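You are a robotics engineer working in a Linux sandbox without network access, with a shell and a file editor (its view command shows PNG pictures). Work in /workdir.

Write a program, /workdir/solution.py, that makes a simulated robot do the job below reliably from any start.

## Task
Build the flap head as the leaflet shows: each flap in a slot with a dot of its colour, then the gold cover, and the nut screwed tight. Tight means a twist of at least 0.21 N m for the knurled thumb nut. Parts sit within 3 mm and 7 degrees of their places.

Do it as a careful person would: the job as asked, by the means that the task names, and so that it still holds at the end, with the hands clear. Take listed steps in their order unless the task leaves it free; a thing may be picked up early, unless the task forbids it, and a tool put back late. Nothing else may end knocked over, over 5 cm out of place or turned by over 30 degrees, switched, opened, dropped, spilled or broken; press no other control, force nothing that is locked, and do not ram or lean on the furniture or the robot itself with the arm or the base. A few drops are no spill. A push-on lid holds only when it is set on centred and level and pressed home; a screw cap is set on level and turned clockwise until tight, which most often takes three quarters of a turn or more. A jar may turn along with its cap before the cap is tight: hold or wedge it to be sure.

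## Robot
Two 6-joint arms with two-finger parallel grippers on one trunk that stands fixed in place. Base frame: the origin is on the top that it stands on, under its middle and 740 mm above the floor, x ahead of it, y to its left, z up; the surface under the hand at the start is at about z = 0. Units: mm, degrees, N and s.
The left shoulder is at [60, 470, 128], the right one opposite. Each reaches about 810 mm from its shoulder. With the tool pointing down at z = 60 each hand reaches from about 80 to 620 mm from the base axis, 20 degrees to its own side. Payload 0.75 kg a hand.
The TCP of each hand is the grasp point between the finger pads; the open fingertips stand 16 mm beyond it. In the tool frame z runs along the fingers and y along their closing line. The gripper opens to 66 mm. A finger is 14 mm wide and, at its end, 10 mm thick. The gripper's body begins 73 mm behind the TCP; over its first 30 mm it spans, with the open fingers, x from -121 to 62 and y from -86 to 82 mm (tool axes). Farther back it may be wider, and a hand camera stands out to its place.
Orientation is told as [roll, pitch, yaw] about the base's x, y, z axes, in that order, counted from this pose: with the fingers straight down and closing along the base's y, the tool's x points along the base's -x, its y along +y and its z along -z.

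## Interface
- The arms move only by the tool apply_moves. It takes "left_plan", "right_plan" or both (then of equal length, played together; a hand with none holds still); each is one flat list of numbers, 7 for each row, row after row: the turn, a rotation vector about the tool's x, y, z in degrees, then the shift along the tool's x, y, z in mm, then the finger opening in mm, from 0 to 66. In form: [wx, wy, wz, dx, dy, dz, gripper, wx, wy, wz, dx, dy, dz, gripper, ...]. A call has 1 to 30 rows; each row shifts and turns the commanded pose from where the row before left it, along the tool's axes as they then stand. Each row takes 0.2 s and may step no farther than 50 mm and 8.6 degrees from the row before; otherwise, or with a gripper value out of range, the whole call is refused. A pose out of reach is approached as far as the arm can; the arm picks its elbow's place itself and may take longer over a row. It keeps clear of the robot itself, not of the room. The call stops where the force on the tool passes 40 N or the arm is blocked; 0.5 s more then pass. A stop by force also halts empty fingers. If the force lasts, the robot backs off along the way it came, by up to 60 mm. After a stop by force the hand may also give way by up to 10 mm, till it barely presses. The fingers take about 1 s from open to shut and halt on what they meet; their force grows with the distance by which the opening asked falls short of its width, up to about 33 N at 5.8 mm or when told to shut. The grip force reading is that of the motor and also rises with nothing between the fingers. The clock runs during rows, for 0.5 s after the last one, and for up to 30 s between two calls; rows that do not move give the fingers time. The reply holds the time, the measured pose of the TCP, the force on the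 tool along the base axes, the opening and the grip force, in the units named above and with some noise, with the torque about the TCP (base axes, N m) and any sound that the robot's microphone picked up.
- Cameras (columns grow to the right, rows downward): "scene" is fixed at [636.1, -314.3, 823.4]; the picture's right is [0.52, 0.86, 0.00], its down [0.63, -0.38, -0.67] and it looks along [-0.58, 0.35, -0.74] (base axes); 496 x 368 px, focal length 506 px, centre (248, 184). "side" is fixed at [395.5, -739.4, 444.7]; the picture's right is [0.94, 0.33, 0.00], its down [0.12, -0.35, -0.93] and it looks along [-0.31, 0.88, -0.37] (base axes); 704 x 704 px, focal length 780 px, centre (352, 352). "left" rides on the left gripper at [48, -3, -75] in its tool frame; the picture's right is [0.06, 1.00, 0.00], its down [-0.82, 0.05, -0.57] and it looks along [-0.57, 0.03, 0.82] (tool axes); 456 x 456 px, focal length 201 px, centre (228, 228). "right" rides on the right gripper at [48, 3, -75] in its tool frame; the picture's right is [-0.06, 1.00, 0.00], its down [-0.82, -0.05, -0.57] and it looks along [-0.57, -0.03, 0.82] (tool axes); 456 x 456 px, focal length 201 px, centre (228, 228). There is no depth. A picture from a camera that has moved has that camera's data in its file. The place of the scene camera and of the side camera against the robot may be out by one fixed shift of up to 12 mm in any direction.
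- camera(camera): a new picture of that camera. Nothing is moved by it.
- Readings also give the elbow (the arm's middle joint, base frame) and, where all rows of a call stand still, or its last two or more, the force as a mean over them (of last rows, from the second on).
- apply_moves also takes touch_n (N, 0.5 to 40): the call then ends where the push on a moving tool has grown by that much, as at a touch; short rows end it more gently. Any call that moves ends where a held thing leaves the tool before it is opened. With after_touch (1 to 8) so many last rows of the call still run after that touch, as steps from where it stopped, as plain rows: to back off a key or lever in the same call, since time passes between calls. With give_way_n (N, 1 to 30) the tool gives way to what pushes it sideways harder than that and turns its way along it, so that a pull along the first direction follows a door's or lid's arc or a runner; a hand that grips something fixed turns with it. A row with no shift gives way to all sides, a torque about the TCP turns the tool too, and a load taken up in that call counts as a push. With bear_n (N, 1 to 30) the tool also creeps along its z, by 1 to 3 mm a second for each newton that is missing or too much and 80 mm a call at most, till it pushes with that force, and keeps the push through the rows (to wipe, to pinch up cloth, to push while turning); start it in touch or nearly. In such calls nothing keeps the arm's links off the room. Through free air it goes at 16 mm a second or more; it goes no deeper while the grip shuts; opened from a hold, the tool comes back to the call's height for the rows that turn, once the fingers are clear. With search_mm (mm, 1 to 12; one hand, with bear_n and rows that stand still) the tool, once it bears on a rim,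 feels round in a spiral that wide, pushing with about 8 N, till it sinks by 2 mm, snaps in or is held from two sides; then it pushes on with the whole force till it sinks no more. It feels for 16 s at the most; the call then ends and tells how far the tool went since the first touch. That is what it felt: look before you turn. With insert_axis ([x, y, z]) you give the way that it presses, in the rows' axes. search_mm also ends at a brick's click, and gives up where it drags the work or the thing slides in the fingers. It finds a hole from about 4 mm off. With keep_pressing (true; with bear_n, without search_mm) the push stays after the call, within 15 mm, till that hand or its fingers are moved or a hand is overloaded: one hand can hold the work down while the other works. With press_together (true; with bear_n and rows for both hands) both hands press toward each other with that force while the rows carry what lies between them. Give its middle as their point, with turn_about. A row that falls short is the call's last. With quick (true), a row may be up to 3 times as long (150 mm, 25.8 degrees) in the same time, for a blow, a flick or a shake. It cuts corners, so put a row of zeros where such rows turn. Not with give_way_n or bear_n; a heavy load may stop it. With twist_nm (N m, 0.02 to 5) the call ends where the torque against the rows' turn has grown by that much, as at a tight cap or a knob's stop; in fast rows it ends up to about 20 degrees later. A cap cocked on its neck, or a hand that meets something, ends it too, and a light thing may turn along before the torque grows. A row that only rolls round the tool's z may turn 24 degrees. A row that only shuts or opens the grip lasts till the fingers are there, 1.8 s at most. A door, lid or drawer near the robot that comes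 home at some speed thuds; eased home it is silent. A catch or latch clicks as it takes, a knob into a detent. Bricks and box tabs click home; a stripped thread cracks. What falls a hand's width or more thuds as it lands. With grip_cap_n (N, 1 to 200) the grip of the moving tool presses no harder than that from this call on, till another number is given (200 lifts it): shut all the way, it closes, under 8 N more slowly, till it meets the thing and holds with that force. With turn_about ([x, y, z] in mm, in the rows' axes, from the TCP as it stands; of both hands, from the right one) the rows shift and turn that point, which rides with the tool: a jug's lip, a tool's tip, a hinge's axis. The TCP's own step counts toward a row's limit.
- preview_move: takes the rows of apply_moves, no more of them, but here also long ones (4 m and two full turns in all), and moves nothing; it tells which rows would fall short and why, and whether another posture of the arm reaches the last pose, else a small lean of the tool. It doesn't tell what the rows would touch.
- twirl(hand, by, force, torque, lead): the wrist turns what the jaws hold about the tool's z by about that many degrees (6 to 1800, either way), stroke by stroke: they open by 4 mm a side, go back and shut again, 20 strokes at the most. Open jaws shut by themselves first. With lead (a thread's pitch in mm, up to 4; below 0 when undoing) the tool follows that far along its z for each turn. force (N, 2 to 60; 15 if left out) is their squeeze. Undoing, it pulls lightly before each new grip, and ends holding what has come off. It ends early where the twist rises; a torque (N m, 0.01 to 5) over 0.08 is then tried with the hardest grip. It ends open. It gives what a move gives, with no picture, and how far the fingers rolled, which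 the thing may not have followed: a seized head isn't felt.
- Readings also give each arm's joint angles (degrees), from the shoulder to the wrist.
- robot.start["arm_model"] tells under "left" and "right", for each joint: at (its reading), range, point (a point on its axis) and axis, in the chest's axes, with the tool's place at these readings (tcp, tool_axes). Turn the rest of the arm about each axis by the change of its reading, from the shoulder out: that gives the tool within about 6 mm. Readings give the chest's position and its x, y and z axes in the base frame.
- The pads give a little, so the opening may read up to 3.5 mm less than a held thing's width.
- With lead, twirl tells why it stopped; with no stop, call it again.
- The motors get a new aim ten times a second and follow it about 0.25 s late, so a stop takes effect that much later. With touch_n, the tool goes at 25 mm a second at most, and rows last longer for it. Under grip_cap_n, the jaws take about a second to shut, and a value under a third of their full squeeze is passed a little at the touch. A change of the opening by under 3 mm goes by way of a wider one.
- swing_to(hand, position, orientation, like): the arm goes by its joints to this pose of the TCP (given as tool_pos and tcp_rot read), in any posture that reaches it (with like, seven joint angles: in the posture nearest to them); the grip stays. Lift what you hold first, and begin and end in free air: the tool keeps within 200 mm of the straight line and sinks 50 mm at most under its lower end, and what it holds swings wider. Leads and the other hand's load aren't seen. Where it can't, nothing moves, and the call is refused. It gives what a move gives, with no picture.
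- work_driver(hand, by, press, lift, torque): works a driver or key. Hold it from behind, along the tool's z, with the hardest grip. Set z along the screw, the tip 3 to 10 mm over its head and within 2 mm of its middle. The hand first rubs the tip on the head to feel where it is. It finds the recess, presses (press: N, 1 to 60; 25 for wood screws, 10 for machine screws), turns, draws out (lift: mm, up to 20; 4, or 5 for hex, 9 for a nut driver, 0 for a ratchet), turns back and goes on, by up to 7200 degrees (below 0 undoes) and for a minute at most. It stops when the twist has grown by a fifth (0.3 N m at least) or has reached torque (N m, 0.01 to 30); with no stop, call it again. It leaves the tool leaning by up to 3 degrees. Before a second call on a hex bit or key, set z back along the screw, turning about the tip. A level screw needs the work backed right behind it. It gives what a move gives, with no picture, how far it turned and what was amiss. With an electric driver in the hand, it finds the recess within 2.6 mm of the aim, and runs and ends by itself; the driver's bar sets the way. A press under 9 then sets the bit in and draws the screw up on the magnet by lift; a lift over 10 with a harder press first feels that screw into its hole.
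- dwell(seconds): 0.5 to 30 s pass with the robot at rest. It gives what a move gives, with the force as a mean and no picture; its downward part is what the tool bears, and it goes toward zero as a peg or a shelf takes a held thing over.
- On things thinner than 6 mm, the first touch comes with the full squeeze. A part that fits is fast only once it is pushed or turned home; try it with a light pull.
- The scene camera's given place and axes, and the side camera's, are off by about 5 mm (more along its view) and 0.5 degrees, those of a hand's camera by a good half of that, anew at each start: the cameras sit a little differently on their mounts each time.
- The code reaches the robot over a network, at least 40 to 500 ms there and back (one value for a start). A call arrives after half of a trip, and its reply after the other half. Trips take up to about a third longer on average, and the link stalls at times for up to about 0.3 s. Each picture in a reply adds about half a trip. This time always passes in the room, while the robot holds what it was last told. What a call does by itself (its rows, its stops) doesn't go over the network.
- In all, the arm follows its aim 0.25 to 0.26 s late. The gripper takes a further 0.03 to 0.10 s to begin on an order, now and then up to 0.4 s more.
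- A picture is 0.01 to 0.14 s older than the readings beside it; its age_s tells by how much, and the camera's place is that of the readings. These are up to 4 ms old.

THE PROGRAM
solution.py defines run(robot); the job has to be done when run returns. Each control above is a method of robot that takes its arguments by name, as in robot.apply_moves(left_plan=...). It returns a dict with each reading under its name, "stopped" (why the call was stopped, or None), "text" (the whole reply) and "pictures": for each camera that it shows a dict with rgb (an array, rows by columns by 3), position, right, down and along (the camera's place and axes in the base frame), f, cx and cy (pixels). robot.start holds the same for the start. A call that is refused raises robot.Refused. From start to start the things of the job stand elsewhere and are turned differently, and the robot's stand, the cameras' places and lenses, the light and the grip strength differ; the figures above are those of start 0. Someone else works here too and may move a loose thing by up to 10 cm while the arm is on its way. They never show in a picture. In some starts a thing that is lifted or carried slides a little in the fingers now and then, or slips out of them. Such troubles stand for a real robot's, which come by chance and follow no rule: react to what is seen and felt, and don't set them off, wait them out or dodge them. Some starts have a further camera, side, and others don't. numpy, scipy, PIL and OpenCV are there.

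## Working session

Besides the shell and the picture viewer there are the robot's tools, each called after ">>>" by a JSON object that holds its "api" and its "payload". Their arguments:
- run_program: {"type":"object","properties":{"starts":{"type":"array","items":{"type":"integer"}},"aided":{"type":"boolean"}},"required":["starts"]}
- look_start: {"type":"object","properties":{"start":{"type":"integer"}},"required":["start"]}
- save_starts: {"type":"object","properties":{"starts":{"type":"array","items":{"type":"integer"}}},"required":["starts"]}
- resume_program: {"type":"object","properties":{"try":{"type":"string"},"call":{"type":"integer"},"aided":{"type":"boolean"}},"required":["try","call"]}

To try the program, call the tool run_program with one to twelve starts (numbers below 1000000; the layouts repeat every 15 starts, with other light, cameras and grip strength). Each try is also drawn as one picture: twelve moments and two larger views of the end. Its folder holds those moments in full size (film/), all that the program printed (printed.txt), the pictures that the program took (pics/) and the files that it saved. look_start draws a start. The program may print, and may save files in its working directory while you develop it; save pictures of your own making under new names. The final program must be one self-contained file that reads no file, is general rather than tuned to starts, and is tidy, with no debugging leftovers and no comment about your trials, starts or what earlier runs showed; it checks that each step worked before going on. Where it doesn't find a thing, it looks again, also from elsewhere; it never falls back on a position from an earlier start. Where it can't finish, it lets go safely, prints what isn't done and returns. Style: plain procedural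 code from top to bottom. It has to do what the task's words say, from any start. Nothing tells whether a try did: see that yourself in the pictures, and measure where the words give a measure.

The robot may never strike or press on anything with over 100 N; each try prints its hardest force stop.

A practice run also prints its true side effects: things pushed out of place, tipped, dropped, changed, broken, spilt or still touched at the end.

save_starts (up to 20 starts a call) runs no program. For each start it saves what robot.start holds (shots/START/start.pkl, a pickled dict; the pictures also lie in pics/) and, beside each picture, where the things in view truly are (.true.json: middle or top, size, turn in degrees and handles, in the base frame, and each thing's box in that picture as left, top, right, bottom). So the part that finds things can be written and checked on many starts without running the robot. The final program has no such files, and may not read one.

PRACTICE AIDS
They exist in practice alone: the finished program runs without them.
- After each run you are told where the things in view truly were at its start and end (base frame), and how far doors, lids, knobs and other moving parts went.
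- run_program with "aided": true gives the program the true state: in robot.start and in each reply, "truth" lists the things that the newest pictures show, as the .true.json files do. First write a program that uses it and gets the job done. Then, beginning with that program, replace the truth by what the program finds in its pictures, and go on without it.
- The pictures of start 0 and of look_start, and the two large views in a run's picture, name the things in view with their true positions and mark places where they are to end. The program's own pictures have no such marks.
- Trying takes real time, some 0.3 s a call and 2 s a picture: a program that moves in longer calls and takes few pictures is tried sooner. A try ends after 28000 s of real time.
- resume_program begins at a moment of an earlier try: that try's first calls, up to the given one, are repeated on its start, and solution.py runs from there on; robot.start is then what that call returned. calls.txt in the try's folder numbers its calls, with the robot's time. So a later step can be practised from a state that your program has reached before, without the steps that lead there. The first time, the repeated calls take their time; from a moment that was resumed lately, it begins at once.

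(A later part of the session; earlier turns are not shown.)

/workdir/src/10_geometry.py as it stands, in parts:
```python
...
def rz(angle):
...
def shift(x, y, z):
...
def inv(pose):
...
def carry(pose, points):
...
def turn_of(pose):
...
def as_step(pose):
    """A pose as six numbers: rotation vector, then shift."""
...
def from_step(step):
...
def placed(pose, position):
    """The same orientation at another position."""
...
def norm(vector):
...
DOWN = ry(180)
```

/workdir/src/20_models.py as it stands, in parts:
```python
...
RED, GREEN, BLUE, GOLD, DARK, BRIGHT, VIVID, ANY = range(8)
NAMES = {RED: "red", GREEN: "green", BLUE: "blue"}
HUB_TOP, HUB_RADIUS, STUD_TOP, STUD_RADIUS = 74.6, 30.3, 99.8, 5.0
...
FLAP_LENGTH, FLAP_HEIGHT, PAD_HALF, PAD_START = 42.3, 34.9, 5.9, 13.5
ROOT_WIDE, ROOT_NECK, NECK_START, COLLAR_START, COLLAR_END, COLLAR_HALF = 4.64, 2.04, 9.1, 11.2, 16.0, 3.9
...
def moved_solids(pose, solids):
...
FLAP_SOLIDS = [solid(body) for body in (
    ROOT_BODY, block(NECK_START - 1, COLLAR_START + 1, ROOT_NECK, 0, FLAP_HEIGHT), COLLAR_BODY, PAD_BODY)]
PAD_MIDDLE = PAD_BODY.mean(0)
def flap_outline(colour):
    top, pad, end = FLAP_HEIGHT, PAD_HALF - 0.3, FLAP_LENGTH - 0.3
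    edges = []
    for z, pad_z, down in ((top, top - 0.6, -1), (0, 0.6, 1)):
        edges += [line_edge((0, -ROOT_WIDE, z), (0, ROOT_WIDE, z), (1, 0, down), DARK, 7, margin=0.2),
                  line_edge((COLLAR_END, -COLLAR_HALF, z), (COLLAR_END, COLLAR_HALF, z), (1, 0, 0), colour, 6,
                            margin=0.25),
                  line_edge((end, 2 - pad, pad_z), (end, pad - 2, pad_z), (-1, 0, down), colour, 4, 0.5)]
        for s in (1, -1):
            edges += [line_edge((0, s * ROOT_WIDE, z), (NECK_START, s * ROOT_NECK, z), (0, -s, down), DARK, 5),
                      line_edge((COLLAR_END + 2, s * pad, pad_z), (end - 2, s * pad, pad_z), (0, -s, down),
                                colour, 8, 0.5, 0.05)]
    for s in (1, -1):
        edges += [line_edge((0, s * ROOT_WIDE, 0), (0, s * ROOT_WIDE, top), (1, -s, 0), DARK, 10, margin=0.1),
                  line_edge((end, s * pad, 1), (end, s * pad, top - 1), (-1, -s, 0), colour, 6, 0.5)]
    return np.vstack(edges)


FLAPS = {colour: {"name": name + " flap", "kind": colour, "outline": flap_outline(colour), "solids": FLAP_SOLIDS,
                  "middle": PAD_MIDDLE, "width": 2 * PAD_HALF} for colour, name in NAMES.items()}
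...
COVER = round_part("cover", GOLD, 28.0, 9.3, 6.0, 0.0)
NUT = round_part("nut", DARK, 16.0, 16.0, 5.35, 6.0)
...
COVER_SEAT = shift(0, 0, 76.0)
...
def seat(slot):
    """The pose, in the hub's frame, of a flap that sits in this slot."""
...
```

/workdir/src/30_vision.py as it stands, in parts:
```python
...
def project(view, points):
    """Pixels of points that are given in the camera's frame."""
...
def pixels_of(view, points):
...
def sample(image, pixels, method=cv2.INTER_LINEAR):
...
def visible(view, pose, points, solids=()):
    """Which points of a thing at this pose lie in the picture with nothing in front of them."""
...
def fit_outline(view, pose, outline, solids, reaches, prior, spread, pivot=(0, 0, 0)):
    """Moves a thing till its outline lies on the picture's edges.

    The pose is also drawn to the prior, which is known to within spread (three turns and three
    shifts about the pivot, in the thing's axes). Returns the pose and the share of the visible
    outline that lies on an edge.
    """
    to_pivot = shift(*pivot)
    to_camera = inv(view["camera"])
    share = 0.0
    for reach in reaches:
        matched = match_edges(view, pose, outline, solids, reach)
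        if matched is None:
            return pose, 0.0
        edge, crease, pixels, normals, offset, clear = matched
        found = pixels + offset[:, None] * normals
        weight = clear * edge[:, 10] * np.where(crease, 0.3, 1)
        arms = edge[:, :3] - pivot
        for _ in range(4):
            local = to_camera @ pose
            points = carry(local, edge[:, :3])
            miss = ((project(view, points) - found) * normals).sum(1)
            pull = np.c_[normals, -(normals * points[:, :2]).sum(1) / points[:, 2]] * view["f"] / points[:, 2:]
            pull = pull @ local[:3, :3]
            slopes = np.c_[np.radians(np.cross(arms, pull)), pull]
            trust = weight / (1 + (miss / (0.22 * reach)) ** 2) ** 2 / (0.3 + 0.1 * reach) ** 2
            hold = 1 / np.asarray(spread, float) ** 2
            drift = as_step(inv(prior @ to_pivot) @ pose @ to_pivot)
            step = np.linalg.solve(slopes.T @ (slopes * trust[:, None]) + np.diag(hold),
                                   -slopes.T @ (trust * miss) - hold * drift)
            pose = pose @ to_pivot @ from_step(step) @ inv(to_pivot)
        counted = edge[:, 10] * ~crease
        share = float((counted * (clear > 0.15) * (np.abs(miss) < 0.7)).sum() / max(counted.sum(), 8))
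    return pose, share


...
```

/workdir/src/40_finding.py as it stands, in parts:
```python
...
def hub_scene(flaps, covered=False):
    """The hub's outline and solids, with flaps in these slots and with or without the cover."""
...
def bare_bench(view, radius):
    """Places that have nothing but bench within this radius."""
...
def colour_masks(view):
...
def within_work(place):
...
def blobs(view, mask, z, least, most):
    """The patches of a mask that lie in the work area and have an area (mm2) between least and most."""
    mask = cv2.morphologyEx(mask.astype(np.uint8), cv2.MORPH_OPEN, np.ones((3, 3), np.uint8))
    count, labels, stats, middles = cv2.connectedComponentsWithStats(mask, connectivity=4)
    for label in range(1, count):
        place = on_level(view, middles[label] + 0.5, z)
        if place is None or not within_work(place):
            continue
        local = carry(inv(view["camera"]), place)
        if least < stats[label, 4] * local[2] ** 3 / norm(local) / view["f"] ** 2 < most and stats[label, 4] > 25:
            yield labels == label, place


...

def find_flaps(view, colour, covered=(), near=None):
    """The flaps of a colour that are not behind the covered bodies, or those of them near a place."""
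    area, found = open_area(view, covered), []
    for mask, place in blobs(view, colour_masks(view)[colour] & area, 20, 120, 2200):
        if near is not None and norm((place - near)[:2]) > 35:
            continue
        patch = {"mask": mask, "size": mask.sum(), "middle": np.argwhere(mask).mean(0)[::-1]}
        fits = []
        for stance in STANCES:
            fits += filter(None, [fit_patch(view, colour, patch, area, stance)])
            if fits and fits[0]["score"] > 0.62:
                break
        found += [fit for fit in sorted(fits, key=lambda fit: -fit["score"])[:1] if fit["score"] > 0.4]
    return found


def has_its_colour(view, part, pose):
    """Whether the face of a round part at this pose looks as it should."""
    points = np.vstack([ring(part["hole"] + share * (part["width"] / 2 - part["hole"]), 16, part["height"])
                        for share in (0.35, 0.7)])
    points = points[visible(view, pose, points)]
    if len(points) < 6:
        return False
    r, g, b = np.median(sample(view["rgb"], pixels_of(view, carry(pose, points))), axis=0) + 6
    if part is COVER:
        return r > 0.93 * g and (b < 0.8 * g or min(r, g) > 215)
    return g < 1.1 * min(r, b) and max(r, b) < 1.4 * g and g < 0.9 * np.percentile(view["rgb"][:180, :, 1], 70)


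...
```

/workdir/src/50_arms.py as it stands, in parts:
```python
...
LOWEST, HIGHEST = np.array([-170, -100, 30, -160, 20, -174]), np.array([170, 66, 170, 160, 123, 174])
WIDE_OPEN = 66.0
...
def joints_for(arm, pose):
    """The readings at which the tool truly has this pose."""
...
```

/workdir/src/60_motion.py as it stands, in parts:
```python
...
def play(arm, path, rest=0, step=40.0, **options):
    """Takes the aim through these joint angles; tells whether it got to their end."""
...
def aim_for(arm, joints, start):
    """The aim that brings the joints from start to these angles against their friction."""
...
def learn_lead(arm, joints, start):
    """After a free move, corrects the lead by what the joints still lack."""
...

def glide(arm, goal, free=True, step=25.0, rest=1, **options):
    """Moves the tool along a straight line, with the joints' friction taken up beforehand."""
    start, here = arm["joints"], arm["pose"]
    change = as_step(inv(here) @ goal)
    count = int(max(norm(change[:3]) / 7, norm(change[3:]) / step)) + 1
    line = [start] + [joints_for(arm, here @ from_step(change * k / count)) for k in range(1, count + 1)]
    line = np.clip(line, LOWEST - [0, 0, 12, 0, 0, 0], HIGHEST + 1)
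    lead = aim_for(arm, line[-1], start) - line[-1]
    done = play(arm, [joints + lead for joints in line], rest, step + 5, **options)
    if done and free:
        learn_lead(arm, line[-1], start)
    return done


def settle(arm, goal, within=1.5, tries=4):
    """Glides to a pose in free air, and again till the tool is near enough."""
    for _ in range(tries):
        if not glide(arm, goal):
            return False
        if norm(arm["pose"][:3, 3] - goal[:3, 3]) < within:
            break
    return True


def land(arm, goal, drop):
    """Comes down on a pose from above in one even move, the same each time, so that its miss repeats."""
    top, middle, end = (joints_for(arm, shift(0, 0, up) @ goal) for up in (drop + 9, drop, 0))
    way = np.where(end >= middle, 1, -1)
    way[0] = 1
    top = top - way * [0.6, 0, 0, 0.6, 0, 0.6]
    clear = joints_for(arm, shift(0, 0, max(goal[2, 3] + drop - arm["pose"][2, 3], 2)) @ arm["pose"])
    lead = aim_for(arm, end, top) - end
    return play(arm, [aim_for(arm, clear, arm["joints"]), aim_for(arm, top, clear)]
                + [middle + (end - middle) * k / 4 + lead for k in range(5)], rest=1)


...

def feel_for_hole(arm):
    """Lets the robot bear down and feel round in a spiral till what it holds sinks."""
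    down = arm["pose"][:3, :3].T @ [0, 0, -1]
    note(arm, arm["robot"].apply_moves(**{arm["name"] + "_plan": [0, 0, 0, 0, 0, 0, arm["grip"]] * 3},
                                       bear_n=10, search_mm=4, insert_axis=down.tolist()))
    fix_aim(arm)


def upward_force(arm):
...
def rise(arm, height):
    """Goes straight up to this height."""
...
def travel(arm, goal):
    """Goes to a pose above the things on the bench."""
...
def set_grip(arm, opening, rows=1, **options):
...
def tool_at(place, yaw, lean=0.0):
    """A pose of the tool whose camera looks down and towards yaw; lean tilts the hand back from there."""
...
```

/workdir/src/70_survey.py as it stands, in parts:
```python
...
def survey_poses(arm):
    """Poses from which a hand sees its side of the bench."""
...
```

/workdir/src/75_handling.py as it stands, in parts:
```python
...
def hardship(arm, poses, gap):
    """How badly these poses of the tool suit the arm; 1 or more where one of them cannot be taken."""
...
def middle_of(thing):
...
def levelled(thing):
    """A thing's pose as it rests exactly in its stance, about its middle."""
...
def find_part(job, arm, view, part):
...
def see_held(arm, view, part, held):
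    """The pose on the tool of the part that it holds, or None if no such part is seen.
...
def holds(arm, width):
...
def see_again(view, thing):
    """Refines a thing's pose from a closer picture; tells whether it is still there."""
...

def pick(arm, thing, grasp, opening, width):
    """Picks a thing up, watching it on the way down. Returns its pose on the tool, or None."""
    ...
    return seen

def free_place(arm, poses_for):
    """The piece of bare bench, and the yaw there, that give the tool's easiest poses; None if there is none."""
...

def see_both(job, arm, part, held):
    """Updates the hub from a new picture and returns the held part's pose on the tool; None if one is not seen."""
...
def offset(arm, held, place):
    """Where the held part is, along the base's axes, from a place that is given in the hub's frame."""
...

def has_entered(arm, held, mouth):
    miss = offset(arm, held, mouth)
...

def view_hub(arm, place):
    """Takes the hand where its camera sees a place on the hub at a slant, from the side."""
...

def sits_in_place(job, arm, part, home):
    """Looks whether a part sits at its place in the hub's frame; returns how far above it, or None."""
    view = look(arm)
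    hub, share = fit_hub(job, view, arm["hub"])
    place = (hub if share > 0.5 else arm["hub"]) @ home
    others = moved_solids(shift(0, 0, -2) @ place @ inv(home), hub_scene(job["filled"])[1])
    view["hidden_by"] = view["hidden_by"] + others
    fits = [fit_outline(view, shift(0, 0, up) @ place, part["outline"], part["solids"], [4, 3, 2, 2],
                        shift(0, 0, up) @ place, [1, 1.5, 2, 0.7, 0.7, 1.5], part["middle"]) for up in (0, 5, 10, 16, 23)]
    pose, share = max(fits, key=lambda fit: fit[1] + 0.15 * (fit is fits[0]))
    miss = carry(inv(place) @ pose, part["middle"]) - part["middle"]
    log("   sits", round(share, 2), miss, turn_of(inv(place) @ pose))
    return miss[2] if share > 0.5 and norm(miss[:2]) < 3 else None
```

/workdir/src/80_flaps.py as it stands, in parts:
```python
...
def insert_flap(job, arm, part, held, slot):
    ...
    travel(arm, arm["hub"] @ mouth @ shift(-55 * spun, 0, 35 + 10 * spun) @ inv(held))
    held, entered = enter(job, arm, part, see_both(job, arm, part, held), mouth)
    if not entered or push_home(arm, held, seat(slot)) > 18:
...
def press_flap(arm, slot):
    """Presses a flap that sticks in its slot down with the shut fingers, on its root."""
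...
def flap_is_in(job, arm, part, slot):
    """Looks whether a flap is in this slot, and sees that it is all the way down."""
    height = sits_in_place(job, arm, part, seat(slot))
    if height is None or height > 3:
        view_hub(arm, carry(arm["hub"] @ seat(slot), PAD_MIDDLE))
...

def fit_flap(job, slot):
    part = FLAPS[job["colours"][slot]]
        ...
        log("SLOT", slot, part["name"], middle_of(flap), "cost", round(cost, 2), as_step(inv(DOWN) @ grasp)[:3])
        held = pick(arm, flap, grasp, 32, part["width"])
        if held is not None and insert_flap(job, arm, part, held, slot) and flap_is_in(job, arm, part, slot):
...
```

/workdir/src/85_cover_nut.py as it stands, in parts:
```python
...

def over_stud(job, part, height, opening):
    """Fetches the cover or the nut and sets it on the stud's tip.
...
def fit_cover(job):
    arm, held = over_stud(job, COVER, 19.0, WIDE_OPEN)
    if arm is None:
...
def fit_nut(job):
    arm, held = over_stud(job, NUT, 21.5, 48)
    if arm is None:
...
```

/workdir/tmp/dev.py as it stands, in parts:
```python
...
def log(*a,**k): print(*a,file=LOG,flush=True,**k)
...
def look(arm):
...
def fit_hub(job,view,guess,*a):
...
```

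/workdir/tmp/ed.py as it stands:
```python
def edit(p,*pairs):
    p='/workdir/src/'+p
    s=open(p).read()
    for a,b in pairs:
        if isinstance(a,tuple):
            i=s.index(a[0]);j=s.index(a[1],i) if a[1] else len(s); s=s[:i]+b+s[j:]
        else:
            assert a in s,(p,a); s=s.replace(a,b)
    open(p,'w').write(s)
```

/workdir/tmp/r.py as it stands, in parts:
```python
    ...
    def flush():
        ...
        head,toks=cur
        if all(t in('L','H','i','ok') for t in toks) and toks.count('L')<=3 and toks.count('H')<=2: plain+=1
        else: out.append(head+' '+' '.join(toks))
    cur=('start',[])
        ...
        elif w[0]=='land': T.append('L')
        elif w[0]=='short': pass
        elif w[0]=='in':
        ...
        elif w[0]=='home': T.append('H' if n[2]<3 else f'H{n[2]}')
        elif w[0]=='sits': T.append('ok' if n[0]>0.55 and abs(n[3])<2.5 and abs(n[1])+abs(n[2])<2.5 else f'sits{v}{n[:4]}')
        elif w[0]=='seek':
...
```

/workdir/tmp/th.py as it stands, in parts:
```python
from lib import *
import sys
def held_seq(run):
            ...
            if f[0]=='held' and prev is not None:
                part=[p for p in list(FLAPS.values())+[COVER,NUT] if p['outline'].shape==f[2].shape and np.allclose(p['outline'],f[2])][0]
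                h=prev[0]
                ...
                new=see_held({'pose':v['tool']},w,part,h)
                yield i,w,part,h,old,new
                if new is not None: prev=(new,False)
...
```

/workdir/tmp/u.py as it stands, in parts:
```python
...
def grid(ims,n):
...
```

View /workdir/tmp/z.png

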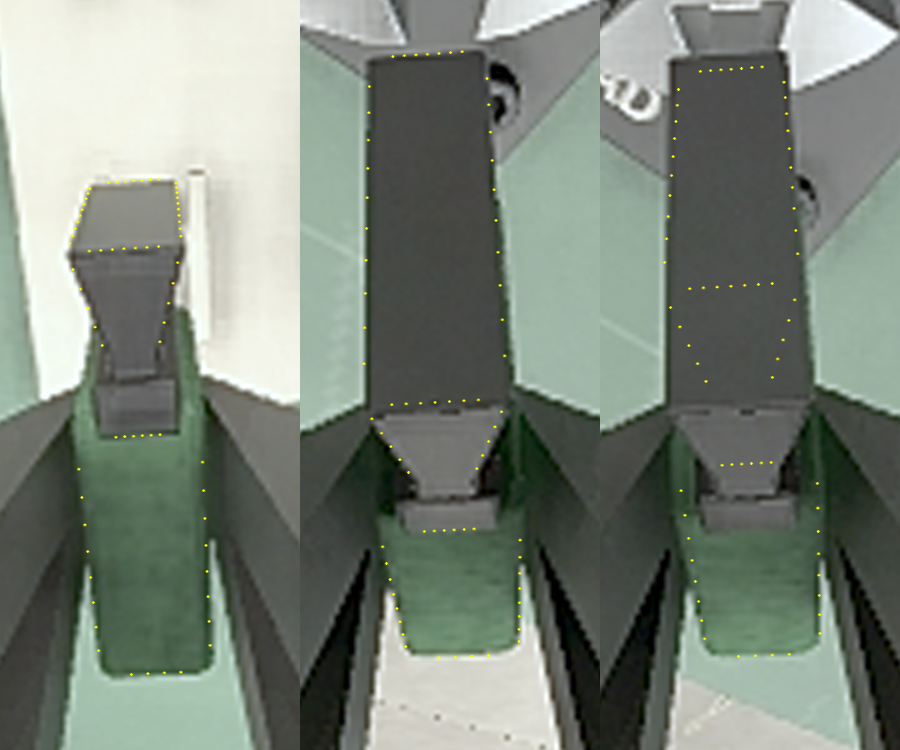

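```bash
cd /workdir/tmp && cat > e.py <<'EOF'
from ed import edit
edit('30_vision.py',
(('''        arms = edge[:, :3] - pivot''','''        counted = '''),'''        arms, swells = edge[:, :3] - pivot, np.where(edge[:, 9] == BRIGHT, -1.0, 1.0) * ~crease
        for _ in range(4):
            local = to_camera @ pose
            points = carry(local, edge[:, :3])
            miss = ((project(view, points) - found) * normals).sum(1) + swell * swells
            pull = np.c_[normals, -(normals * points[:, :2]).sum(1) / points[:, 2]] * view["f"] / points[:, 2:]
            pull = pull @ local[:3, :3]
            slopes = np.c_[np.radians(np.cross(arms, pull)), pull, swells]
            trust = weight / (1 + (miss / (0.22 * reach)) ** 2) ** 2 / (0.3 + 0.1 * reach) ** 2
            hold = 1 / np.r_[spread, 0.2] ** 2
            drift = np.r_[as_step(inv(prior @ to_pivot) @ pose @ to_pivot), swell]
            step = np.linalg.solve(slopes.T @ (slopes * trust[:, None]) + np.diag(hold),
                                   -slopes.T @ (trust * miss) - hold * drift)
            pose, swell = pose @ to_pivot @ from_step(step[:6]) @ inv(to_pivot), swell + step[6]
'''),
('''    share = 0.0
    for reach''','''    share = swell = 0.0
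    for reach'''),
('''about the pivot, in the thing's axes). Returns the pose and the share of the visible
    outline that lies on an edge.''','''about the pivot, in the thing's axes). Dark things may look swollen by a part of a pixel.
    Returns the pose and the share of the visible outline that lies on an edge.'''))
edit('20_models.py',
('(-1, 0, down), colour, 4, 0.5)]','(-1, 0, down), colour, 6)]'),
('(NECK_START, s * ROOT_NECK, z), (0, -s, down), DARK, 5)','(NECK_START, s * ROOT_NECK, z), (0, -s, down), ANY, 5)'))
EOF
python e.py; python - <<'EOF'
s=open('th.py').read()
s=s.replace("part=[p for p in list(FLAPS.values())+[COVER,NUT] if p['outline'].shape==f[2].shape and np.allclose(p['outline'],f[2])][0]","part=(COVER if f[2][0,9]==GOLD else NUT) if len(f[2])==116 else FLAPS[int(f[2][7,9])]")
s=s.replace("yield i,w","STAT.append((prev[1],part['width'],*(as_step(inv(h)@new) if new is not None else np.zeros(6)),*(as_step(inv(h)@old) if old is not None else np.zeros(6))));yield i,w").replace("import sys","import sys;STAT=[]")
s+='''  S=np.array(STAT);S=S[S[:,1]<20]
  for first in (1,0):
    T=S[S[:,0]==first];print(first,len(T),'new',np.median(T[:,2:8],0),np.percentile(np.abs(T[:,2:8]),80,axis=0))
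'''
open('th.py','w').write(s)
EOF
python th.py 020_start1 020_start9 020_start8 020_start7 020_start4 020_start6 020_start10 020_start2; cat > t2.py <<'EOF'
from lib import *
import re
def nums(s): return [float(x) for x in re.findall(r'-?\d+\.?\d*(?:e-?\d+)?',s)]
A=[];B=[]
for f in glob.glob('../runs/020_*/log.txt'):
    for l in open(f):
        if ' held [' in l: A.append(nums(l.split('held')[1])[:6])
        if ' hub ' in l: B.append(nums(l.split('hub')[1])[7:13])
for T in (np.array(A),np.array(B)): print('old',np.median(T,0),np.percentile(np.abs(T),80,axis=0))
EOF
python t2.py
```

```text
020_start1 25 red flap [ 0.05  8.99 -0.04 -3.85  0.05  5.65] [ 8.13 -4.06  5.86]
020_start1 41 green flap [-0.37 -1.78 -0.2   1.3   0.   -1.83] [-1.45 -0.18  1.58]
020_start1 50 green flap [-0.26 -1.6   0.09  1.55 -0.1  -1.69] [-1.28 -0.12  1.94]
020_start1 59 green flap [-0.4  -0.25 -0.02  0.18 -0.1   0.03] [-11.48   8.63  -7.54]
020_start1 61 green flap [ 0.1   1.15  0.1   0.   -0.02 -0.18] [-10.7    8.69  -9.55]
020_start1 63 green flap [ 0.26 -1.35  0.07 -0.09  0.18  0.5 ] [-12.3    8.24  -6.37]
020_start1 36 31
020_start9 43 green flap [ 0.07 13.6  -0.2  -4.91  0.12  9.37] [ 9.48 -5.31 10.29]
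020_start9 45 green flap [-0.39  0.46  0.02 -0.2  -0.26  0.24] [-3.75 -0.74  0.94]
020_start9 55 green flap [-0.18  0.04  0.14  0.02 -0.13 -0.04] [ 11.5  -10.59   7.99]
020_start9 57 green flap [ 0.09 20.4  -0.08 -6.12  0.02 14.69] [26.83 -8.52 21.02]
020_start9 58 green flap [-0.37 13.7   0.4  -6.21 -0.63  9.3 ] [ 20.31 -12.68  11.47]
020_start9 72 green flap [-0.1   8.08  0.29 -2.99 -0.3   5.75] [ 8.07 -3.1   5.93]
020_start9 73 green flap [-0.16  8.82  0.15 -3.29 -0.17  6.28] [ 3.27 -3.72  6.95]
020_start9 83 green flap [-0.48  7.44  0.44 -3.05 -0.52  4.85] [11.68 -7.09  8.14]
020_start9 84 green flap [-0.35 12.37  0.45 -4.34 -0.33  8.53] [11.68 -4.26  8.23]
020_start9 29 22
020_start8 98 blue flap [-0.1  -0.66  0.06  1.16 -0.11 -1.46] [ 3.04 -0.93 -0.72]
020_start8 38 30
020_start7 26 red flap [-0.05  9.87 -0.08 -3.97  0.06  6.58] [ 9.58 -4.17  6.84]
020_start7 109 nut [-0.04  0.23  0.01 -0.17 -0.03  0.3 ] [-2.95  1.11 -0.94]
020_start7 34 22
020_start4 68 blue flap [-0.12 -2.8  -0.05  1.59 -0.11 -5.83] [-3.12  1.35 -5.55]
020_start4 33 18
020_start6 33 19
020_start10 33 11
020_start2 6 3
1 64 new [-0.19  0.21 -0.07  0.17  0.02  0.17] [0.52 0.64 0.35 0.66 0.27 1.08]
0 142 new [-0.    0.04  0.02 -0.04 -0.01  0.  ] [0.15 0.61 0.14 0.32 0.09 0.4 ]
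old [-0.07 -0.12 -0.04  0.    0.02  0.46] [0.43 0.59 0.31 0.7  0.29 1.13]
old [-0.03  0.06  0.01 -0.07 -0.01 -0.01] [0.22 1.16 0.15 0.45 0.11 0.87]
```

View /workdir/tmp/z.png

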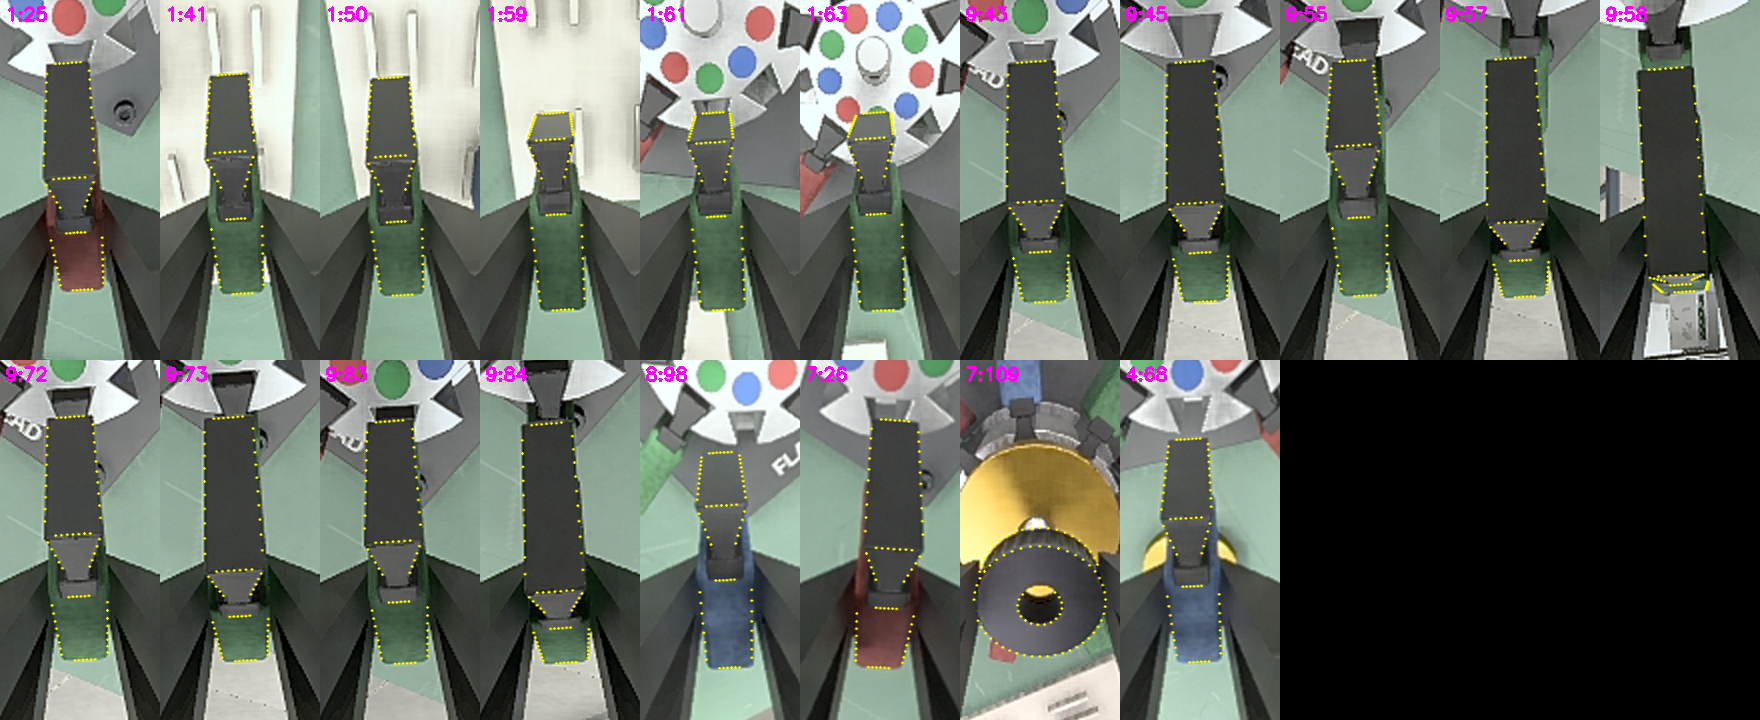

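```bash
cd /workdir/tmp && cat > e.py <<'EOF'
from ed import edit
edit('60_motion.py',
(('def glide','def settle'),'''def line_to(arm, goal, step):
    """The joint angles along a straight line from the tool's pose to the goal."""
    change = as_step(inv(arm["pose"]) @ goal)
    count = int(max(norm(change[:3]) / 7, norm(change[3:]) / step)) + 1
    line = [joints_for(arm, arm["pose"] @ from_step(change * k / count)) for k in range(count + 1)]
    return np.clip(line, LOWEST - [0, 0, 12, 0, 0, 0], HIGHEST + 1)


def glide(arm, goal, free=True, step=25.0, **options):
    """Moves the tool along a straight line, with the joints' friction taken up beforehand."""
    line = line_to(arm, goal, step)
    done = play(arm, line + aim_for(arm, line[-1], line[0]) - line[-1], 1, step + 5, **options)
    if done and free:
        learn_lead(arm, line[-1], line[0])
    return done


'''),
(('def land','def feel_for_hole'),'''def hover(arm, goal, height, trim):
    """Comes down to a height over a pose in one even move, the same each time, so that its miss repeats.

    Takes a trim of the joints' aims and returns the one that would have made up for this miss.
    """
    top, middle, end, low = (joints_for(arm, shift(0, 0, up) @ goal) for up in (height + 18, height + 12, height, -8))
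    way = np.where(low >= joints_for(arm, shift(0, 0, 12) @ goal), 1, -1)
    way[0] = 1
    top = middle - way * np.maximum(way * (middle - top), 0.6)
    clear = joints_for(arm, shift(0, 0, max(goal[2, 3] + height + 12 - arm["pose"][2, 3], 2)) @ arm["pose"])
    lead = aim_for(arm, end, end - way) - end + trim
    if not play(arm, [aim_for(arm, clear, arm["joints"]), aim_for(arm, top, clear) + trim]
                + [middle + (end - middle) * k / 4 + lead for k in range(5)], rest=1):
        return trim
    return trim + 0.9 * np.clip(end - arm["joints"], -1, 1)


def nudge(arm, goal):
    """Goes on along a straight line, with the aim as far ahead of the joints as it now is."""
    line = line_to(arm, goal, 6)
    return play(arm, arm["aim"] + line[1:] - line[0], rest=1)


def lower(arm, depth):
    """Goes on down in short steps, and no farther once the tool lags: so it presses only lightly."""
    start, aim = arm["pose"], arm["aim"]
    for down in np.linspace(0, depth, 2 + int(depth / 2.6))[1:]:
        moved = play(arm, [aim + joints_for(arm, shift(0, 0, -down) @ start) - joints_for(arm, start)], rest=1)
        log("      lower", round(down, 1), arm["pose"][:3, 3] - start[:3, 3], upward_force(arm))
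        if not moved or arm["pose"][2, 3] - (start[2, 3] - down) > 2:
            break


'''))
edit('40_finding.py',
('''def has_its_colour''','''def shows_pad(view, colour, pose):
    """Whether the picture has this colour where the pad of a flap at this pose would be."""
    x, z = (grid.ravel() for grid in np.meshgrid(np.linspace(20, 38, 5), np.linspace(4, 31, 5)))
    points = np.vstack([np.c_[x, np.full(25, s * PAD_HALF), z] for s in (1, -1)]
                       + [np.c_[x, (z - 17.5) / 5, np.full(25, FLAP_HEIGHT)]])
    points = points[visible(view, pose, points, FLAP_SOLIDS)]
    if len(points) < 8:
        return False
    return sample(colour_masks(view)[colour].astype(np.float32), pixels_of(view, carry(pose, points))).mean() > 0.6


def has_its_colour'''),
('''def find_flaps(view, colour, covered=(), near=None):
    """The flaps of a colour that are not behind the covered bodies, or those of them near a place."""''','''def find_flaps(view, colour, covered=()):
    """The flaps of a colour that are not behind the covered bodies."""'''),
('''    for mask, place in blobs(view, colour_masks(view)[colour] & area, 20, 120, 2200):
        if near is not None and norm((place - near)[:2]) > 35:
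            continue
''','''    for mask in blobs(view, colour_masks(view)[colour] & area, 20, 120, 2200):
'''),
('yield labels == label, place','yield labels == label'))
edit('75_handling.py',
(('def pick','def free_place'),'''def pick(job, arm, thing, grasp, opening, width):
    """Picks a thing up, watching it on the way down. Returns its pose on the tool, or None."""
    part = thing["part"]
    arm["grip"] = opening
    travel(arm, shift(0, 0, 85) @ levelled(thing) @ grasp)
    for up, within in ((50, 8), (26, 3), (0, 1.5)):
        settle(arm, shift(0, 0, up) @ levelled(thing) @ grasp, within)
        view = look(arm)
        seen = see_again(view, thing)
        if not seen and up == 50:
            for other in find_part(job, arm, view, part):
                aside = middle_of(other) - middle_of(thing)
                if not seen and other["stance"] == thing["stance"] and norm(aside) < 40:
                    thing["pose"] = shift(*aside) @ thing["pose"] if part is COVER or part is NUT else other["pose"]
                    settle(arm, shift(0, 0, up) @ levelled(thing) @ grasp, within)
                    seen = see_again(look(arm), thing)
        if not seen:
            rise(arm, 125)
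            return None
    held = inv(arm["pose"]) @ thing["pose"]
    set_grip(arm, 0, 2)
    log("   gap", arm["gap"], arm["reply"][arm["name"] + "_grasp_force"], as_step(grasp @ held))
    rise(arm, 125)
    centred = shift(0, -carry(held, part["middle"])[1], 0) @ held
    seen = see_held(arm, look(arm), part, centred) if holds(arm, width) else None
    log("   held", None if seen is None else as_step(inv(centred) @ seen), arm["gap"])
    if seen is None:
        put_down(arm, None)
    return seen


'''),
(('def free_place','def see_both'),'''def free_place(arm, grasps):
    """The piece of bare bench, with a yaw, at which these poses of the tool are easiest; and how hard they are."""
    best = np.inf, None
    for pose in survey_poses(arm)[::-1]:
        travel(arm, pose)
        spots = [spot for spot in bare_bench(look(arm), 42) if within_work(spot) and arm["side"] * spot[1] > 0]
        spots.sort(key=lambda spot: norm(spot[:2] - [200, arm["side"] * 210]))
        for rank, spot in enumerate(spots[:600:75]):
            for yaw in range(0, 360, 30):
                place = shift(*spot) @ rz(yaw)
                poses = [shift(0, 0, up) @ place @ grasp for grasp in grasps for up in (0, 100)]
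                best = min(best, (hardship(arm, poses, WIDE_OPEN) + 0.01 * rank, place), key=lambda option: option[0])
        log("   free", len(spots), best[0])
        if best[0] < 0.7:
            break
    return best


def put_down(arm, held):
    """Stands what the hand holds on bare bench; held is its pose on the tool, or None if that is not known."""
    rise(arm, 125)
    if arm["grip"] < 1 and arm["gap"] > 2:
        grasp = tool_at((0, 0, 22), 0) if held is None or inv(held)[2, 2] > -0.85 else inv(held)
        place = free_place(arm, [grasp])[1]
        if place is None:
            place = placed(arm["pose"] @ inv(grasp), [*arm["pose"][:2, 3], 0])
        log("PUT DOWN", place[:3, 3], held is None)
        travel(arm, shift(0, 0, 100) @ place @ grasp)
        settle(arm, shift(0, 0, 45) @ place @ grasp, 3)
        glide(arm, shift(0, 0, -3) @ place @ grasp, False, 4, touch_n=12)
    set_grip(arm, WIDE_OPEN, 4)
    rise(arm, 125)


'''),
(('def has_entered','def view_hub'),'''def has_entered(arm, held, mouth, depth):
    miss = offset(arm, held, mouth)
    log("   land", miss, arm["reply"][arm["name"] + "_ft_force"], arm["reply"]["stopped"])
    return miss[2] < -depth and norm(miss[:2]) < 3.5


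def on_rim(arm, held, mouth):
    """A part that rests on the rim is at the rim's height: this moves it there along the line of sight."""
    sight = held[:3, 3] - arm["mount"][:3, 3]
    return shift(*(-0.8 * sight * offset(arm, held, mouth)[2].clip(-3, 3) / (arm["pose"][2, :3] @ sight))) @ held


def enter(job, arm, part, held, mouth, depth):
    """Brings the held part in past the pose, in the hub's frame, at which it meets a rim; it can go this deep.

    Returns its pose on the tool, or None if that is no longer known, and whether it went in.
    """
    trim = np.zeros(6)
    if held is not None:
        trim = hover(arm, arm["hub"] @ mouth @ inv(held), 12, trim)
        held = see_both(job, arm, part, held)
    for attempt, outward in enumerate((0.2, 0.2, 1.0, -0.6, 0.2, 0.2, 0.2)):
        aimed = mouth @ shift(outward, 0, 0)
        if held is None or hardship(arm, [arm["hub"] @ aimed @ inv(held)], arm["gap"]) > 3:
            break
        for _ in range(4):
            trim = hover(arm, arm["hub"] @ aimed @ inv(held), 5, trim)
            log("   hover", offset(arm, held, aimed))
            if norm(offset(arm, held, aimed)[:2]) < 0.45:
                break
        lower(arm, offset(arm, held, mouth)[2] + 7.5)
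        if not holds(arm, part["width"]):
            return None, False
        if has_entered(arm, held, mouth, 3):
            return held, True
        if attempt > 3:
            feel_for_hole(arm)
            if holds(arm, part["width"]) and has_entered(arm, held, mouth, depth / 2):
                return held, True
        held = see_both(job, arm, part, held)
        if held is not None and offset(arm, held, mouth)[2] < 5:
            log("   rim", offset(arm, held, mouth), offset(arm, on_rim(arm, held, mouth), mouth))
            held = on_rim(arm, held, mouth)
    return held, False


def push_home(arm, held, home):
    """Pushes the held part down to its place in the hub's frame; returns how far above it the part stays."""
    nudge(arm, shift(0, 0, -offset(arm, held, home)[2] - 1.5) @ arm["pose"])
    for _ in range(3):
        log("   home", offset(arm, held, home), arm["reply"][arm["name"] + "_ft_force"], arm["reply"]["stopped"])
        if offset(arm, held, home)[2] < 2 or upward_force(arm) > 20:
            break
        nudge(arm, shift(0, 0, -3) @ arm["pose"])
    return offset(arm, held, home)[2]


'''),
(('def sits_in_place',None),'''def sits_in_place(job, arm, part, home):
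    """Looks whether a part sits at its place in the hub's frame.

    Returns how far above it the part is, or None if its outline is not found, and whether it is there at all.
    """
    view = look(arm)
    hub, share = fit_hub(job, view, arm["hub"])
    place = (hub if share > 0.5 else arm["hub"]) @ home
    others = moved_solids(shift(0, 0, -2) @ place @ inv(home), hub_scene(job["filled"])[1])
    view["hidden_by"] = view["hidden_by"] + others
    fits = [fit_outline(view, shift(0, 0, up) @ place, part["outline"], part["solids"], [4, 3, 2, 2],
                        shift(0, 0, up) @ place, [1, 1.5, 2, 0.7, 0.7, 1.5], part["middle"]) for up in (0, 5, 10, 16, 23)]
    pose, share = max(fits, key=lambda fit: fit[1] + 0.15 * (fit is fits[0]))
    miss = carry(inv(place) @ pose, part["middle"]) - part["middle"]
    height = miss[2] if share > 0.5 and norm(miss[:2]) < 3 else None
    if height is not None:
        place = pose
    there = shows_pad(view, part["kind"], place) if part["kind"] in NAMES else has_its_colour(view, part, place)
    log("   sits", round(share, 2), miss, turn_of(inv(place) @ pose), there)
    return height, there
'''))
edit('80_flaps.py',
('see_both(job, arm, part, held), mouth)','see_both(job, arm, part, held), mouth, FLAP_HEIGHT)'),
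('pick(arm, flap','pick(job, arm, flap'),
(('''    height = sits_in_place(job, arm, part, seat(slot))
    if height is None or''','def fit_flap'),'''    height, there = sits_in_place(job, arm, part, seat(slot))
    if there and height is not None and height < 3:
        return True
    view_hub(arm, carry(arm["hub"] @ seat(slot), PAD_MIDDLE))
    height, there_too = sits_in_place(job, arm, part, seat(slot))
    if (there or there_too) and (height is None or height > 3):
        log("PRESS")
        press_flap(arm, slot)
    return there or there_too


'''))
edit('85_cover_nut.py',
('pick(arm, thing','pick(job, arm, thing'),
('def over_stud(job, part, height, opening):','def over_stud(job, part, height, opening, depth):'),
('see_both(job, arm, part, held), mouth)','see_both(job, arm, part, held), mouth, depth)'),
('over_stud(job, COVER, 19.0, WIDE_OPEN)','over_stud(job, COVER, 19.0, WIDE_OPEN, STUD_TOP - COVER_SEAT[2, 3])'),
('over_stud(job, NUT, 21.5, 48)','over_stud(job, NUT, 21.5, 48, 6)'))
s=open('r.py').read()
s=s.replace("elif w[0]=='short': pass","elif w[0] in('short','lower'): pass\n        elif w[0]=='hover': T.append('v')\n        elif w[0]=='rim': T.append(f'rim{v}{n[:3]}')")
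s=s.replace("('L','H','i','ok')","('L','H','i','ok','v','-')").replace("abs(n[1])+abs(n[2])<2.5 else f'sits{v}{n[:4]}'","abs(n[1])+abs(n[2])<2.5 and 'True' in l else f'sits{v}{n[:4]}{w[-1]}'")
s=s.replace("out.append(head+' '+' '.join(toks))","out.append(head+' '+' '.join(toks).replace('v v','vv').replace('v v','vv').replace(', ',','))")
open('r.py','w').write(s)
EOF
python e.py; ./build.sh tmp/dev.py
```

```text
1617 solution.py
```

>>> {"api": "run_program", "payload": {"starts": [9,2,1]}}

```text
start 9: the program ran to its end; ended at 1008 s after 557 calls; force stops 2, the hardest at 50 N; side effects: none; picture: runs/021_start9/film.png
truly, at the start (base frame, mm): red abrasive flap middle [91.0, -163.0, 26.0], turned 159.0 degrees; green abrasive flap middle [135.0, -229.0, 26.0], turned 159.0 degrees; blue abrasive flap middle [32.0, -140.0, 26.0], turned 159.0 degrees; red abrasive flap middle [168.0, -143.0, 26.0], turned 159.0 degrees; green abrasive flap middle [108.0, -120.0, 26.0], turned 159.0 degrees; blue abrasive flap middle [75.0, -206.0, 26.0], turned 159.0 degrees; red abrasive flap middle [15.0, -183.0, 26.0], turned 159.0 degrees; green abrasive flap middle [48.0, -97.0, 26.0], turned 159.0 degrees; blue abrasive flap middle [151.0, -186.0, 26.0], turned 159.0 degrees; gold cover disc middle [106.0, 297.0, 5.0], turned 73.0 degrees; knurled thumb nut middle [68.0, 224.0, 8.0], turned 120.0 degrees; new element middle [165.0, -580.0, 15.0], turned 90.0 degrees; sample clevis pin middle [105.0, 680.0, 38.0], turned 110.0 degrees
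truly, at the end (base frame, mm): red abrasive flap middle [83.0, 32.0, 57.0], turned -120.0 degrees; green abrasive flap middle [138.0, 98.0, 57.0], turned 40.0 degrees; blue abrasive flap middle [138.0, 42.0, 57.0], turned -40.0 degrees; red abrasive flap middle [83.0, 108.0, 57.0], turned 120.0 degrees; green abrasive flap middle [64.0, 85.0, 58.0], turned 160.0 degrees; blue abrasive flap middle [64.0, 55.0, 57.0], turned -160.0 degrees; red abrasive flap middle [148.0, 70.0, 57.0], turned 0.0 degrees; green abrasive flap middle [112.0, 27.0, 57.0], turned -80.0 degrees; blue abrasive flap middle [113.0, 114.0, 58.0], turned 80.0 degrees; gold cover disc middle [105.0, 70.0, 81.0], turned 47.0 degrees; knurled thumb nut middle [105.0, 70.0, 93.0], turned 123.0 degrees; new element middle [165.0, -580.0, 15.0], turned 90.0 degrees; cream flap holder middle [92.0, -162.0, 8.0], turned 68.0 degrees; black pin block middle [105.0, 680.0, 9.0], turned 86.0 degrees; clear filter bowl middle [135.0, -780.0, 92.0], turned 90.0 degrees
Not done: the nut

start 2: the program ran to its end; ended at 1096 s after 530 calls; force stops 0; side effects: none; picture: runs/021_start2/film.png
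truly, at the start (base frame, mm): red abrasive flap middle [63.0, -186.0, 26.0], turned -169.0 degrees; green abrasive flap middle [135.0, -219.0, 26.0], turned -169.0 degrees; blue abrasive flap middle [0.0, -198.0, 26.0], turned -169.0 degrees; red abrasive flap middle [118.0, -129.0, 26.0], turned -169.0 degrees; green abrasive flap middle [55.0, -141.0, 26.0], turned -169.0 degrees; blue abrasive flap middle [72.0, -231.0, 26.0], turned -169.0 degrees; red abrasive flap middle [9.0, -243.0, 26.0], turned -169.0 degrees; green abrasive flap middle [-8.0, -153.0, 26.0], turned -169.0 degrees; blue abrasive flap middle [126.0, -174.0, 26.0], turned -169.0 degrees; gold cover disc middle [261.0, 134.0, 5.0], turned 55.0 degrees; knurled thumb nut middle [136.0, 215.0, 8.0], turned 60.0 degrees; sample clevis pin middle [155.0, 630.0, 38.0], turned 110.0 degrees; black pin block middle [155.0, 630.0, 9.0], turned 86.0 degrees; new element middle [215.0, -630.0, 15.0], turned 90.0 degrees
truly, at the end (base frame, mm): red abrasive flap middle [198.0, 20.0, 57.0], turned 0.0 degrees; green abrasive flap middle [188.0, 48.0, 57.0], turned 40.0 degrees; blue abrasive flap middle [114.0, 5.0, 57.0], turned -160.0 degrees; red abrasive flap middle [133.0, 57.0, 57.0], turned 120.0 degrees; green abrasive flap middle [114.0, 35.0, 57.0], turned 160.0 degrees; blue abrasive flap middle [162.0, 63.0, 57.0], turned 80.0 degrees; red abrasive flap middle [133.0, -18.0, 57.0], turned -120.0 degrees; green abrasive flap middle [163.0, -23.0, 57.0], turned -80.0 degrees; blue abrasive flap middle [188.0, -8.0, 57.0], turned -40.0 degrees; gold cover disc middle [156.0, 20.0, 81.0], turned 68.0 degrees; knurled thumb nut middle [155.0, 20.0, 93.0], turned 39.0 degrees; new element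 middle [215.0, -630.0, 15.0], turned 90.0 degrees; sample clevis pin middle [155.0, 630.0, 38.0], turned 110.0 degrees; black pin block middle [155.0, 630.0, 9.0], turned 86.0 degrees; cream flap holder middle [65.0, -197.0, 8.0], turned 101.0 degrees
The flap head is built and its nut is tight.

start 1: the program ran to its end; ended at 1153 s after 558 calls; force stops 2, the hardest at 56 N; side effects: none; picture: runs/021_start1/film.png
truly, at the start (base frame, mm): red abrasive flap middle [91.0, -159.0, 26.0], turned -167.0 degrees; green abrasive flap middle [164.0, -189.0, 26.0], turned -167.0 degrees; blue abrasive flap middle [29.0, -173.0, 26.0], turned -167.0 degrees; red abrasive flap middle [143.0, -99.0, 26.0], turned -167.0 degrees; green abrasive flap middle [81.0, -114.0, 26.0], turned -167.0 degrees; blue abrasive flap middle [102.0, -204.0, 26.0], turned -167.0 degrees; red abrasive flap middle [40.0, -218.0, 26.0], turned -167.0 degrees; green abrasive flap middle [19.0, -129.0, 26.0], turned -167.0 degrees; blue abrasive flap middle [154.0, -144.0, 26.0], turned -167.0 degrees; gold cover disc middle [232.0, 252.0, 5.0], turned 121.0 degrees; knurled thumb nut middle [43.0, 215.0, 8.0], turned 117.0 degrees; new element middle [215.0, -580.0, 15.0], turned 90.0 degrees; sample clevis pin middle [155.0, 680.0, 38.0], turned 110.0 degrees; black pin block middle [155.0, 680.0, 9.0], turned 86.0 degrees
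truly, at the end (base frame, mm): red abrasive flap middle [198.0, 70.0, 57.0], turned 0.0 degrees; green abrasive flap middle [188.0, 98.0, 57.0], turned 40.0 degrees; blue abrasive flap middle [163.0, 113.0, 57.0], turned 80.0 degrees; red abrasive flap middle [133.0, 107.0, 57.0], turned 120.0 degrees; green abrasive flap middle [114.0, 85.0, 58.0], turned 160.0 degrees; blue abrasive flap middle [188.0, 42.0, 57.0], turned -40.0 degrees; red abrasive flap middle [133.0, 33.0, 57.0], turned -120.0 degrees; green abrasive flap middle [162.0, 27.0, 57.0], turned -80.0 degrees; blue abrasive flap middle [114.0, 55.0, 57.0], turned -160.0 degrees; gold cover disc middle [155.0, 69.0, 81.0], turned 100.0 degrees; knurled thumb nut middle [155.0, 70.0, 93.0], turned 118.0 degrees; new element middle [215.0, -580.0, 15.0], turned 90.0 degrees; sample clevis pin middle [155.0, 680.0, 38.0], turned 110.0 degrees; black pin block middle [155.0, 680.0, 9.0], turned 86.0 degrees; cream flap holder middle [91.0, -157.0, 8.0], turned 103.0 degrees; clear filter bowl middle [185.0, -780.0, 92.0], turned 90.0 degrees
Not done: the nut
```

```bash
cd /workdir && python tmp/r.py 021; grep -m1 -A24 "SLOT 1" runs/021_start9/log.txt | cut -c1-130 | sed 's/  */ /g'
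```

```text
== 021_start1 grip 32.5 plain 3
   S0 c=0.09: vvvv L H sits#15[0.86,0.21,0.31,-0.28]False ok
   S3 c=0.07: vv L rim[-0.65,1.2,-1.2] v L rim[-0.82,1.48,-0.99] vvvv L rim[-1.43,2.51,-0.49] vvvv L H ok
   S6 c=0.02: v L rim[-1.81,0.59,1.49] vvvv L rim[0.67,0.84,0.28] vvvv L rim[-1.43,-2.35,0.06] vvvv L H ok
   S1 c=0.07: vvv L rim[0.3,0.84,-1.1] vvvv L rim[-0.33,1.44,0.16] vvvv L rim[0.25,0.44,-3.23] vvv L vvv L L H ok
   S4 c=0.08: vvvv L rim[-1.16,2.47,1.43] vvvv L rim[-0.52,1.2,0.66] vvvv L rim[-1.71,0.69,-0.67] v L H4.36 H H ok
   S2 c=0.08: v L rim[0.08,1.04,-0.91] vv L rim[0.12,1.43,-0.64] vvvv L rim[0.29,1.79,-0.61] vvv L H9.41 H7.4 H5.38 ok
   S5 c=0.05: slid#85[-0.14,-1.0,-0.07,-2.03,0.14,3.22] vvvv L H ok
   S8 c=0.03: v L H3.64 H ok - -
   Fnut c=0.0: vvv L [the held thing left the tool] [the force on the tool passed] [the force on the tool passed] sits#114[0.0,-0.0,0.0,0.0]False ok ok
== 021_start2 grip 23.4 plain 3
   S0 c=0.02: slid#12[-0.05,-2.64,0.22,1.82,-0.19,-5.17] vvv L H ok
   S3 c=0.02: slid#21[0.13,-2.11,-0.22,1.0,0.12,-5.25] vv L H ok -
   S6 c=0.03: p0.39#26 vvvv L H ok
   S1 c=0.02: vvvv L rim[0.37,-0.33,1.37] vvvv L H ok
   S4 c=0.02: vvvv L rim[-1.09,-2.32,1.32] vvvv L rim[-0.44,-1.09,-0.35] vvvv L rim[-0.91,-2.45,1.26] vvvv L H5.69 H4.62 H4.07 ok
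   S7 c=0.07: p0.24#55 v L H ok
   S5 c=0.07: p0.53#72 vv L H ok
   S8 c=0.02: slid#85[-0.39,-1.78,0.1,1.22,-0.28,-4.14] vvvv L H ok - -
   Fnut c=0.0: vvvv L rim[2.17,0.09,0.92] vv L rim[1.53,-0.9,0.89] vvvv L rim[-0.12,-1.66,0.61] vvvv L ok ok ok
== 021_start9 grip 21.5 plain 3
   S0 c=0.05: vvvv L rim[-1.08,-0.46,3.04] vvvv L rim[1.22,1.52,4.79] vv L H ok
   S3 c=0.06: vvvv L rim[-1.07,1.84,-0.79] vvvv L H3.59 H H ok
   S6 c=0.04: slid#32[-0.13,-2.18,0.11,1.11,-0.12,-3.34] vvv L H ok
   S1 c=0.06: vvvv L H5.95 H3.54 H ok
   S4 c=0.06: vvvv L rim[-0.39,-0.46,3.94] vvvv L rim[0.68,1.16,0.54] vvvv L v L rim[0.03,1.21,0.72] vvvv L H ok
   S2 c=0.06: vvvv L H5.46 H4.06 H ok
   S8 c=0.02: slid#84[-0.18,-2.47,-0.11,1.27,0.0,-5.2] vvvv L H ok - - -
   Fcover c=0.0: slid#96[-0.11,-4.17,-0.02,-0.13,0.01,-0.49] vvvv L H ok
   Fnut c=0.01: vvvv L TIGHT0.06 [the held thing left the tool] [the force on the tool passed] [the force on the tool passed] sits#105[0.0,0.0,0.0,0.0]False ok ok
SLOT 1 green flap [ 131.64 -229.15 27.88] cost 0.06 [ 0. -15. 0.]
 [view 36 t=214] pick 0.95 [-0.13 0.15 -0.69 -1.47 1.9 1.27]
 [view 37 t=216] pick 0.84 [ 0.15 -0.41 0.21 -0.21 0.1 -0.67]
 [view 38 t=219] pick 0.85 [-0.09 -0.29 0.01 -0.23 0.11 -0.87]
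 gap 11.1 21.3 [-0.12 -0.66 -0.15 -0.44 0.08 0.29]
 [view 39 t=222] held [ 0.33 0.14 0.01 0.28 0.2 -1.64] 11.1
 [view 40 t=228] hub 0.98 [-0.01 0.02 0.16 1.02 1.4 0.07] [-0.11 -0.33 0.04 -0.2 -0.03 -0.08]
 [view 41 t=230] hub 0.94 [-0.12 0.09 -0. -0.49 -0.11 0.15] [ 0.05 0.05 0.06 -0.04 -0.01 0.04]
 hover [-0.84 1.36 7.72]
 hover [ 0.41 -0.3 -1.5 ]
 hover [ 1.21 -0.78 1.64]
 hover [-0.48 -0.47 8.34]
 lower 2.3 [-0.33 -0.79 -5.91] -0.2
 lower 4.5 [-0.34 -0.38 -6.41] 1.0
 lower 6.8 [-0.35 0.29 -6.5 ] 1.7
 lower 9.1 [-0.37 0.4 -7.9 ] 2.3
 lower 11.3 [ -0.48 -0.21 -11.29] 2.0
 lower 13.6 [ 0.09 -0.18 -13.37] 2.7
 lower 15.8 [ -0.03 -0.15 -15.48] 2.8
 land [-0.4 -0.28 -7.23] [1.4, 8.4, 2.8] None
 home [ 0.46 -0.12 5.95] [1.8, -0.4, 3.8] None
 home [ 0.4 -0.11 3.54] [1.1, -0.6, 4.6] None
 home [ 0.16 -0.14 0.13] [0.7, -5.6, 5.0] None
 [view 42 t=256] sits 0.89 [0. 0.2 0.73] [-0. 0. -0.] True
 [view 43 t=260]seek green flap right [('upright', 0.66, array([ 107.56, -119.79, 25.42])), ('upright', 0.56, array([ 47.26
```

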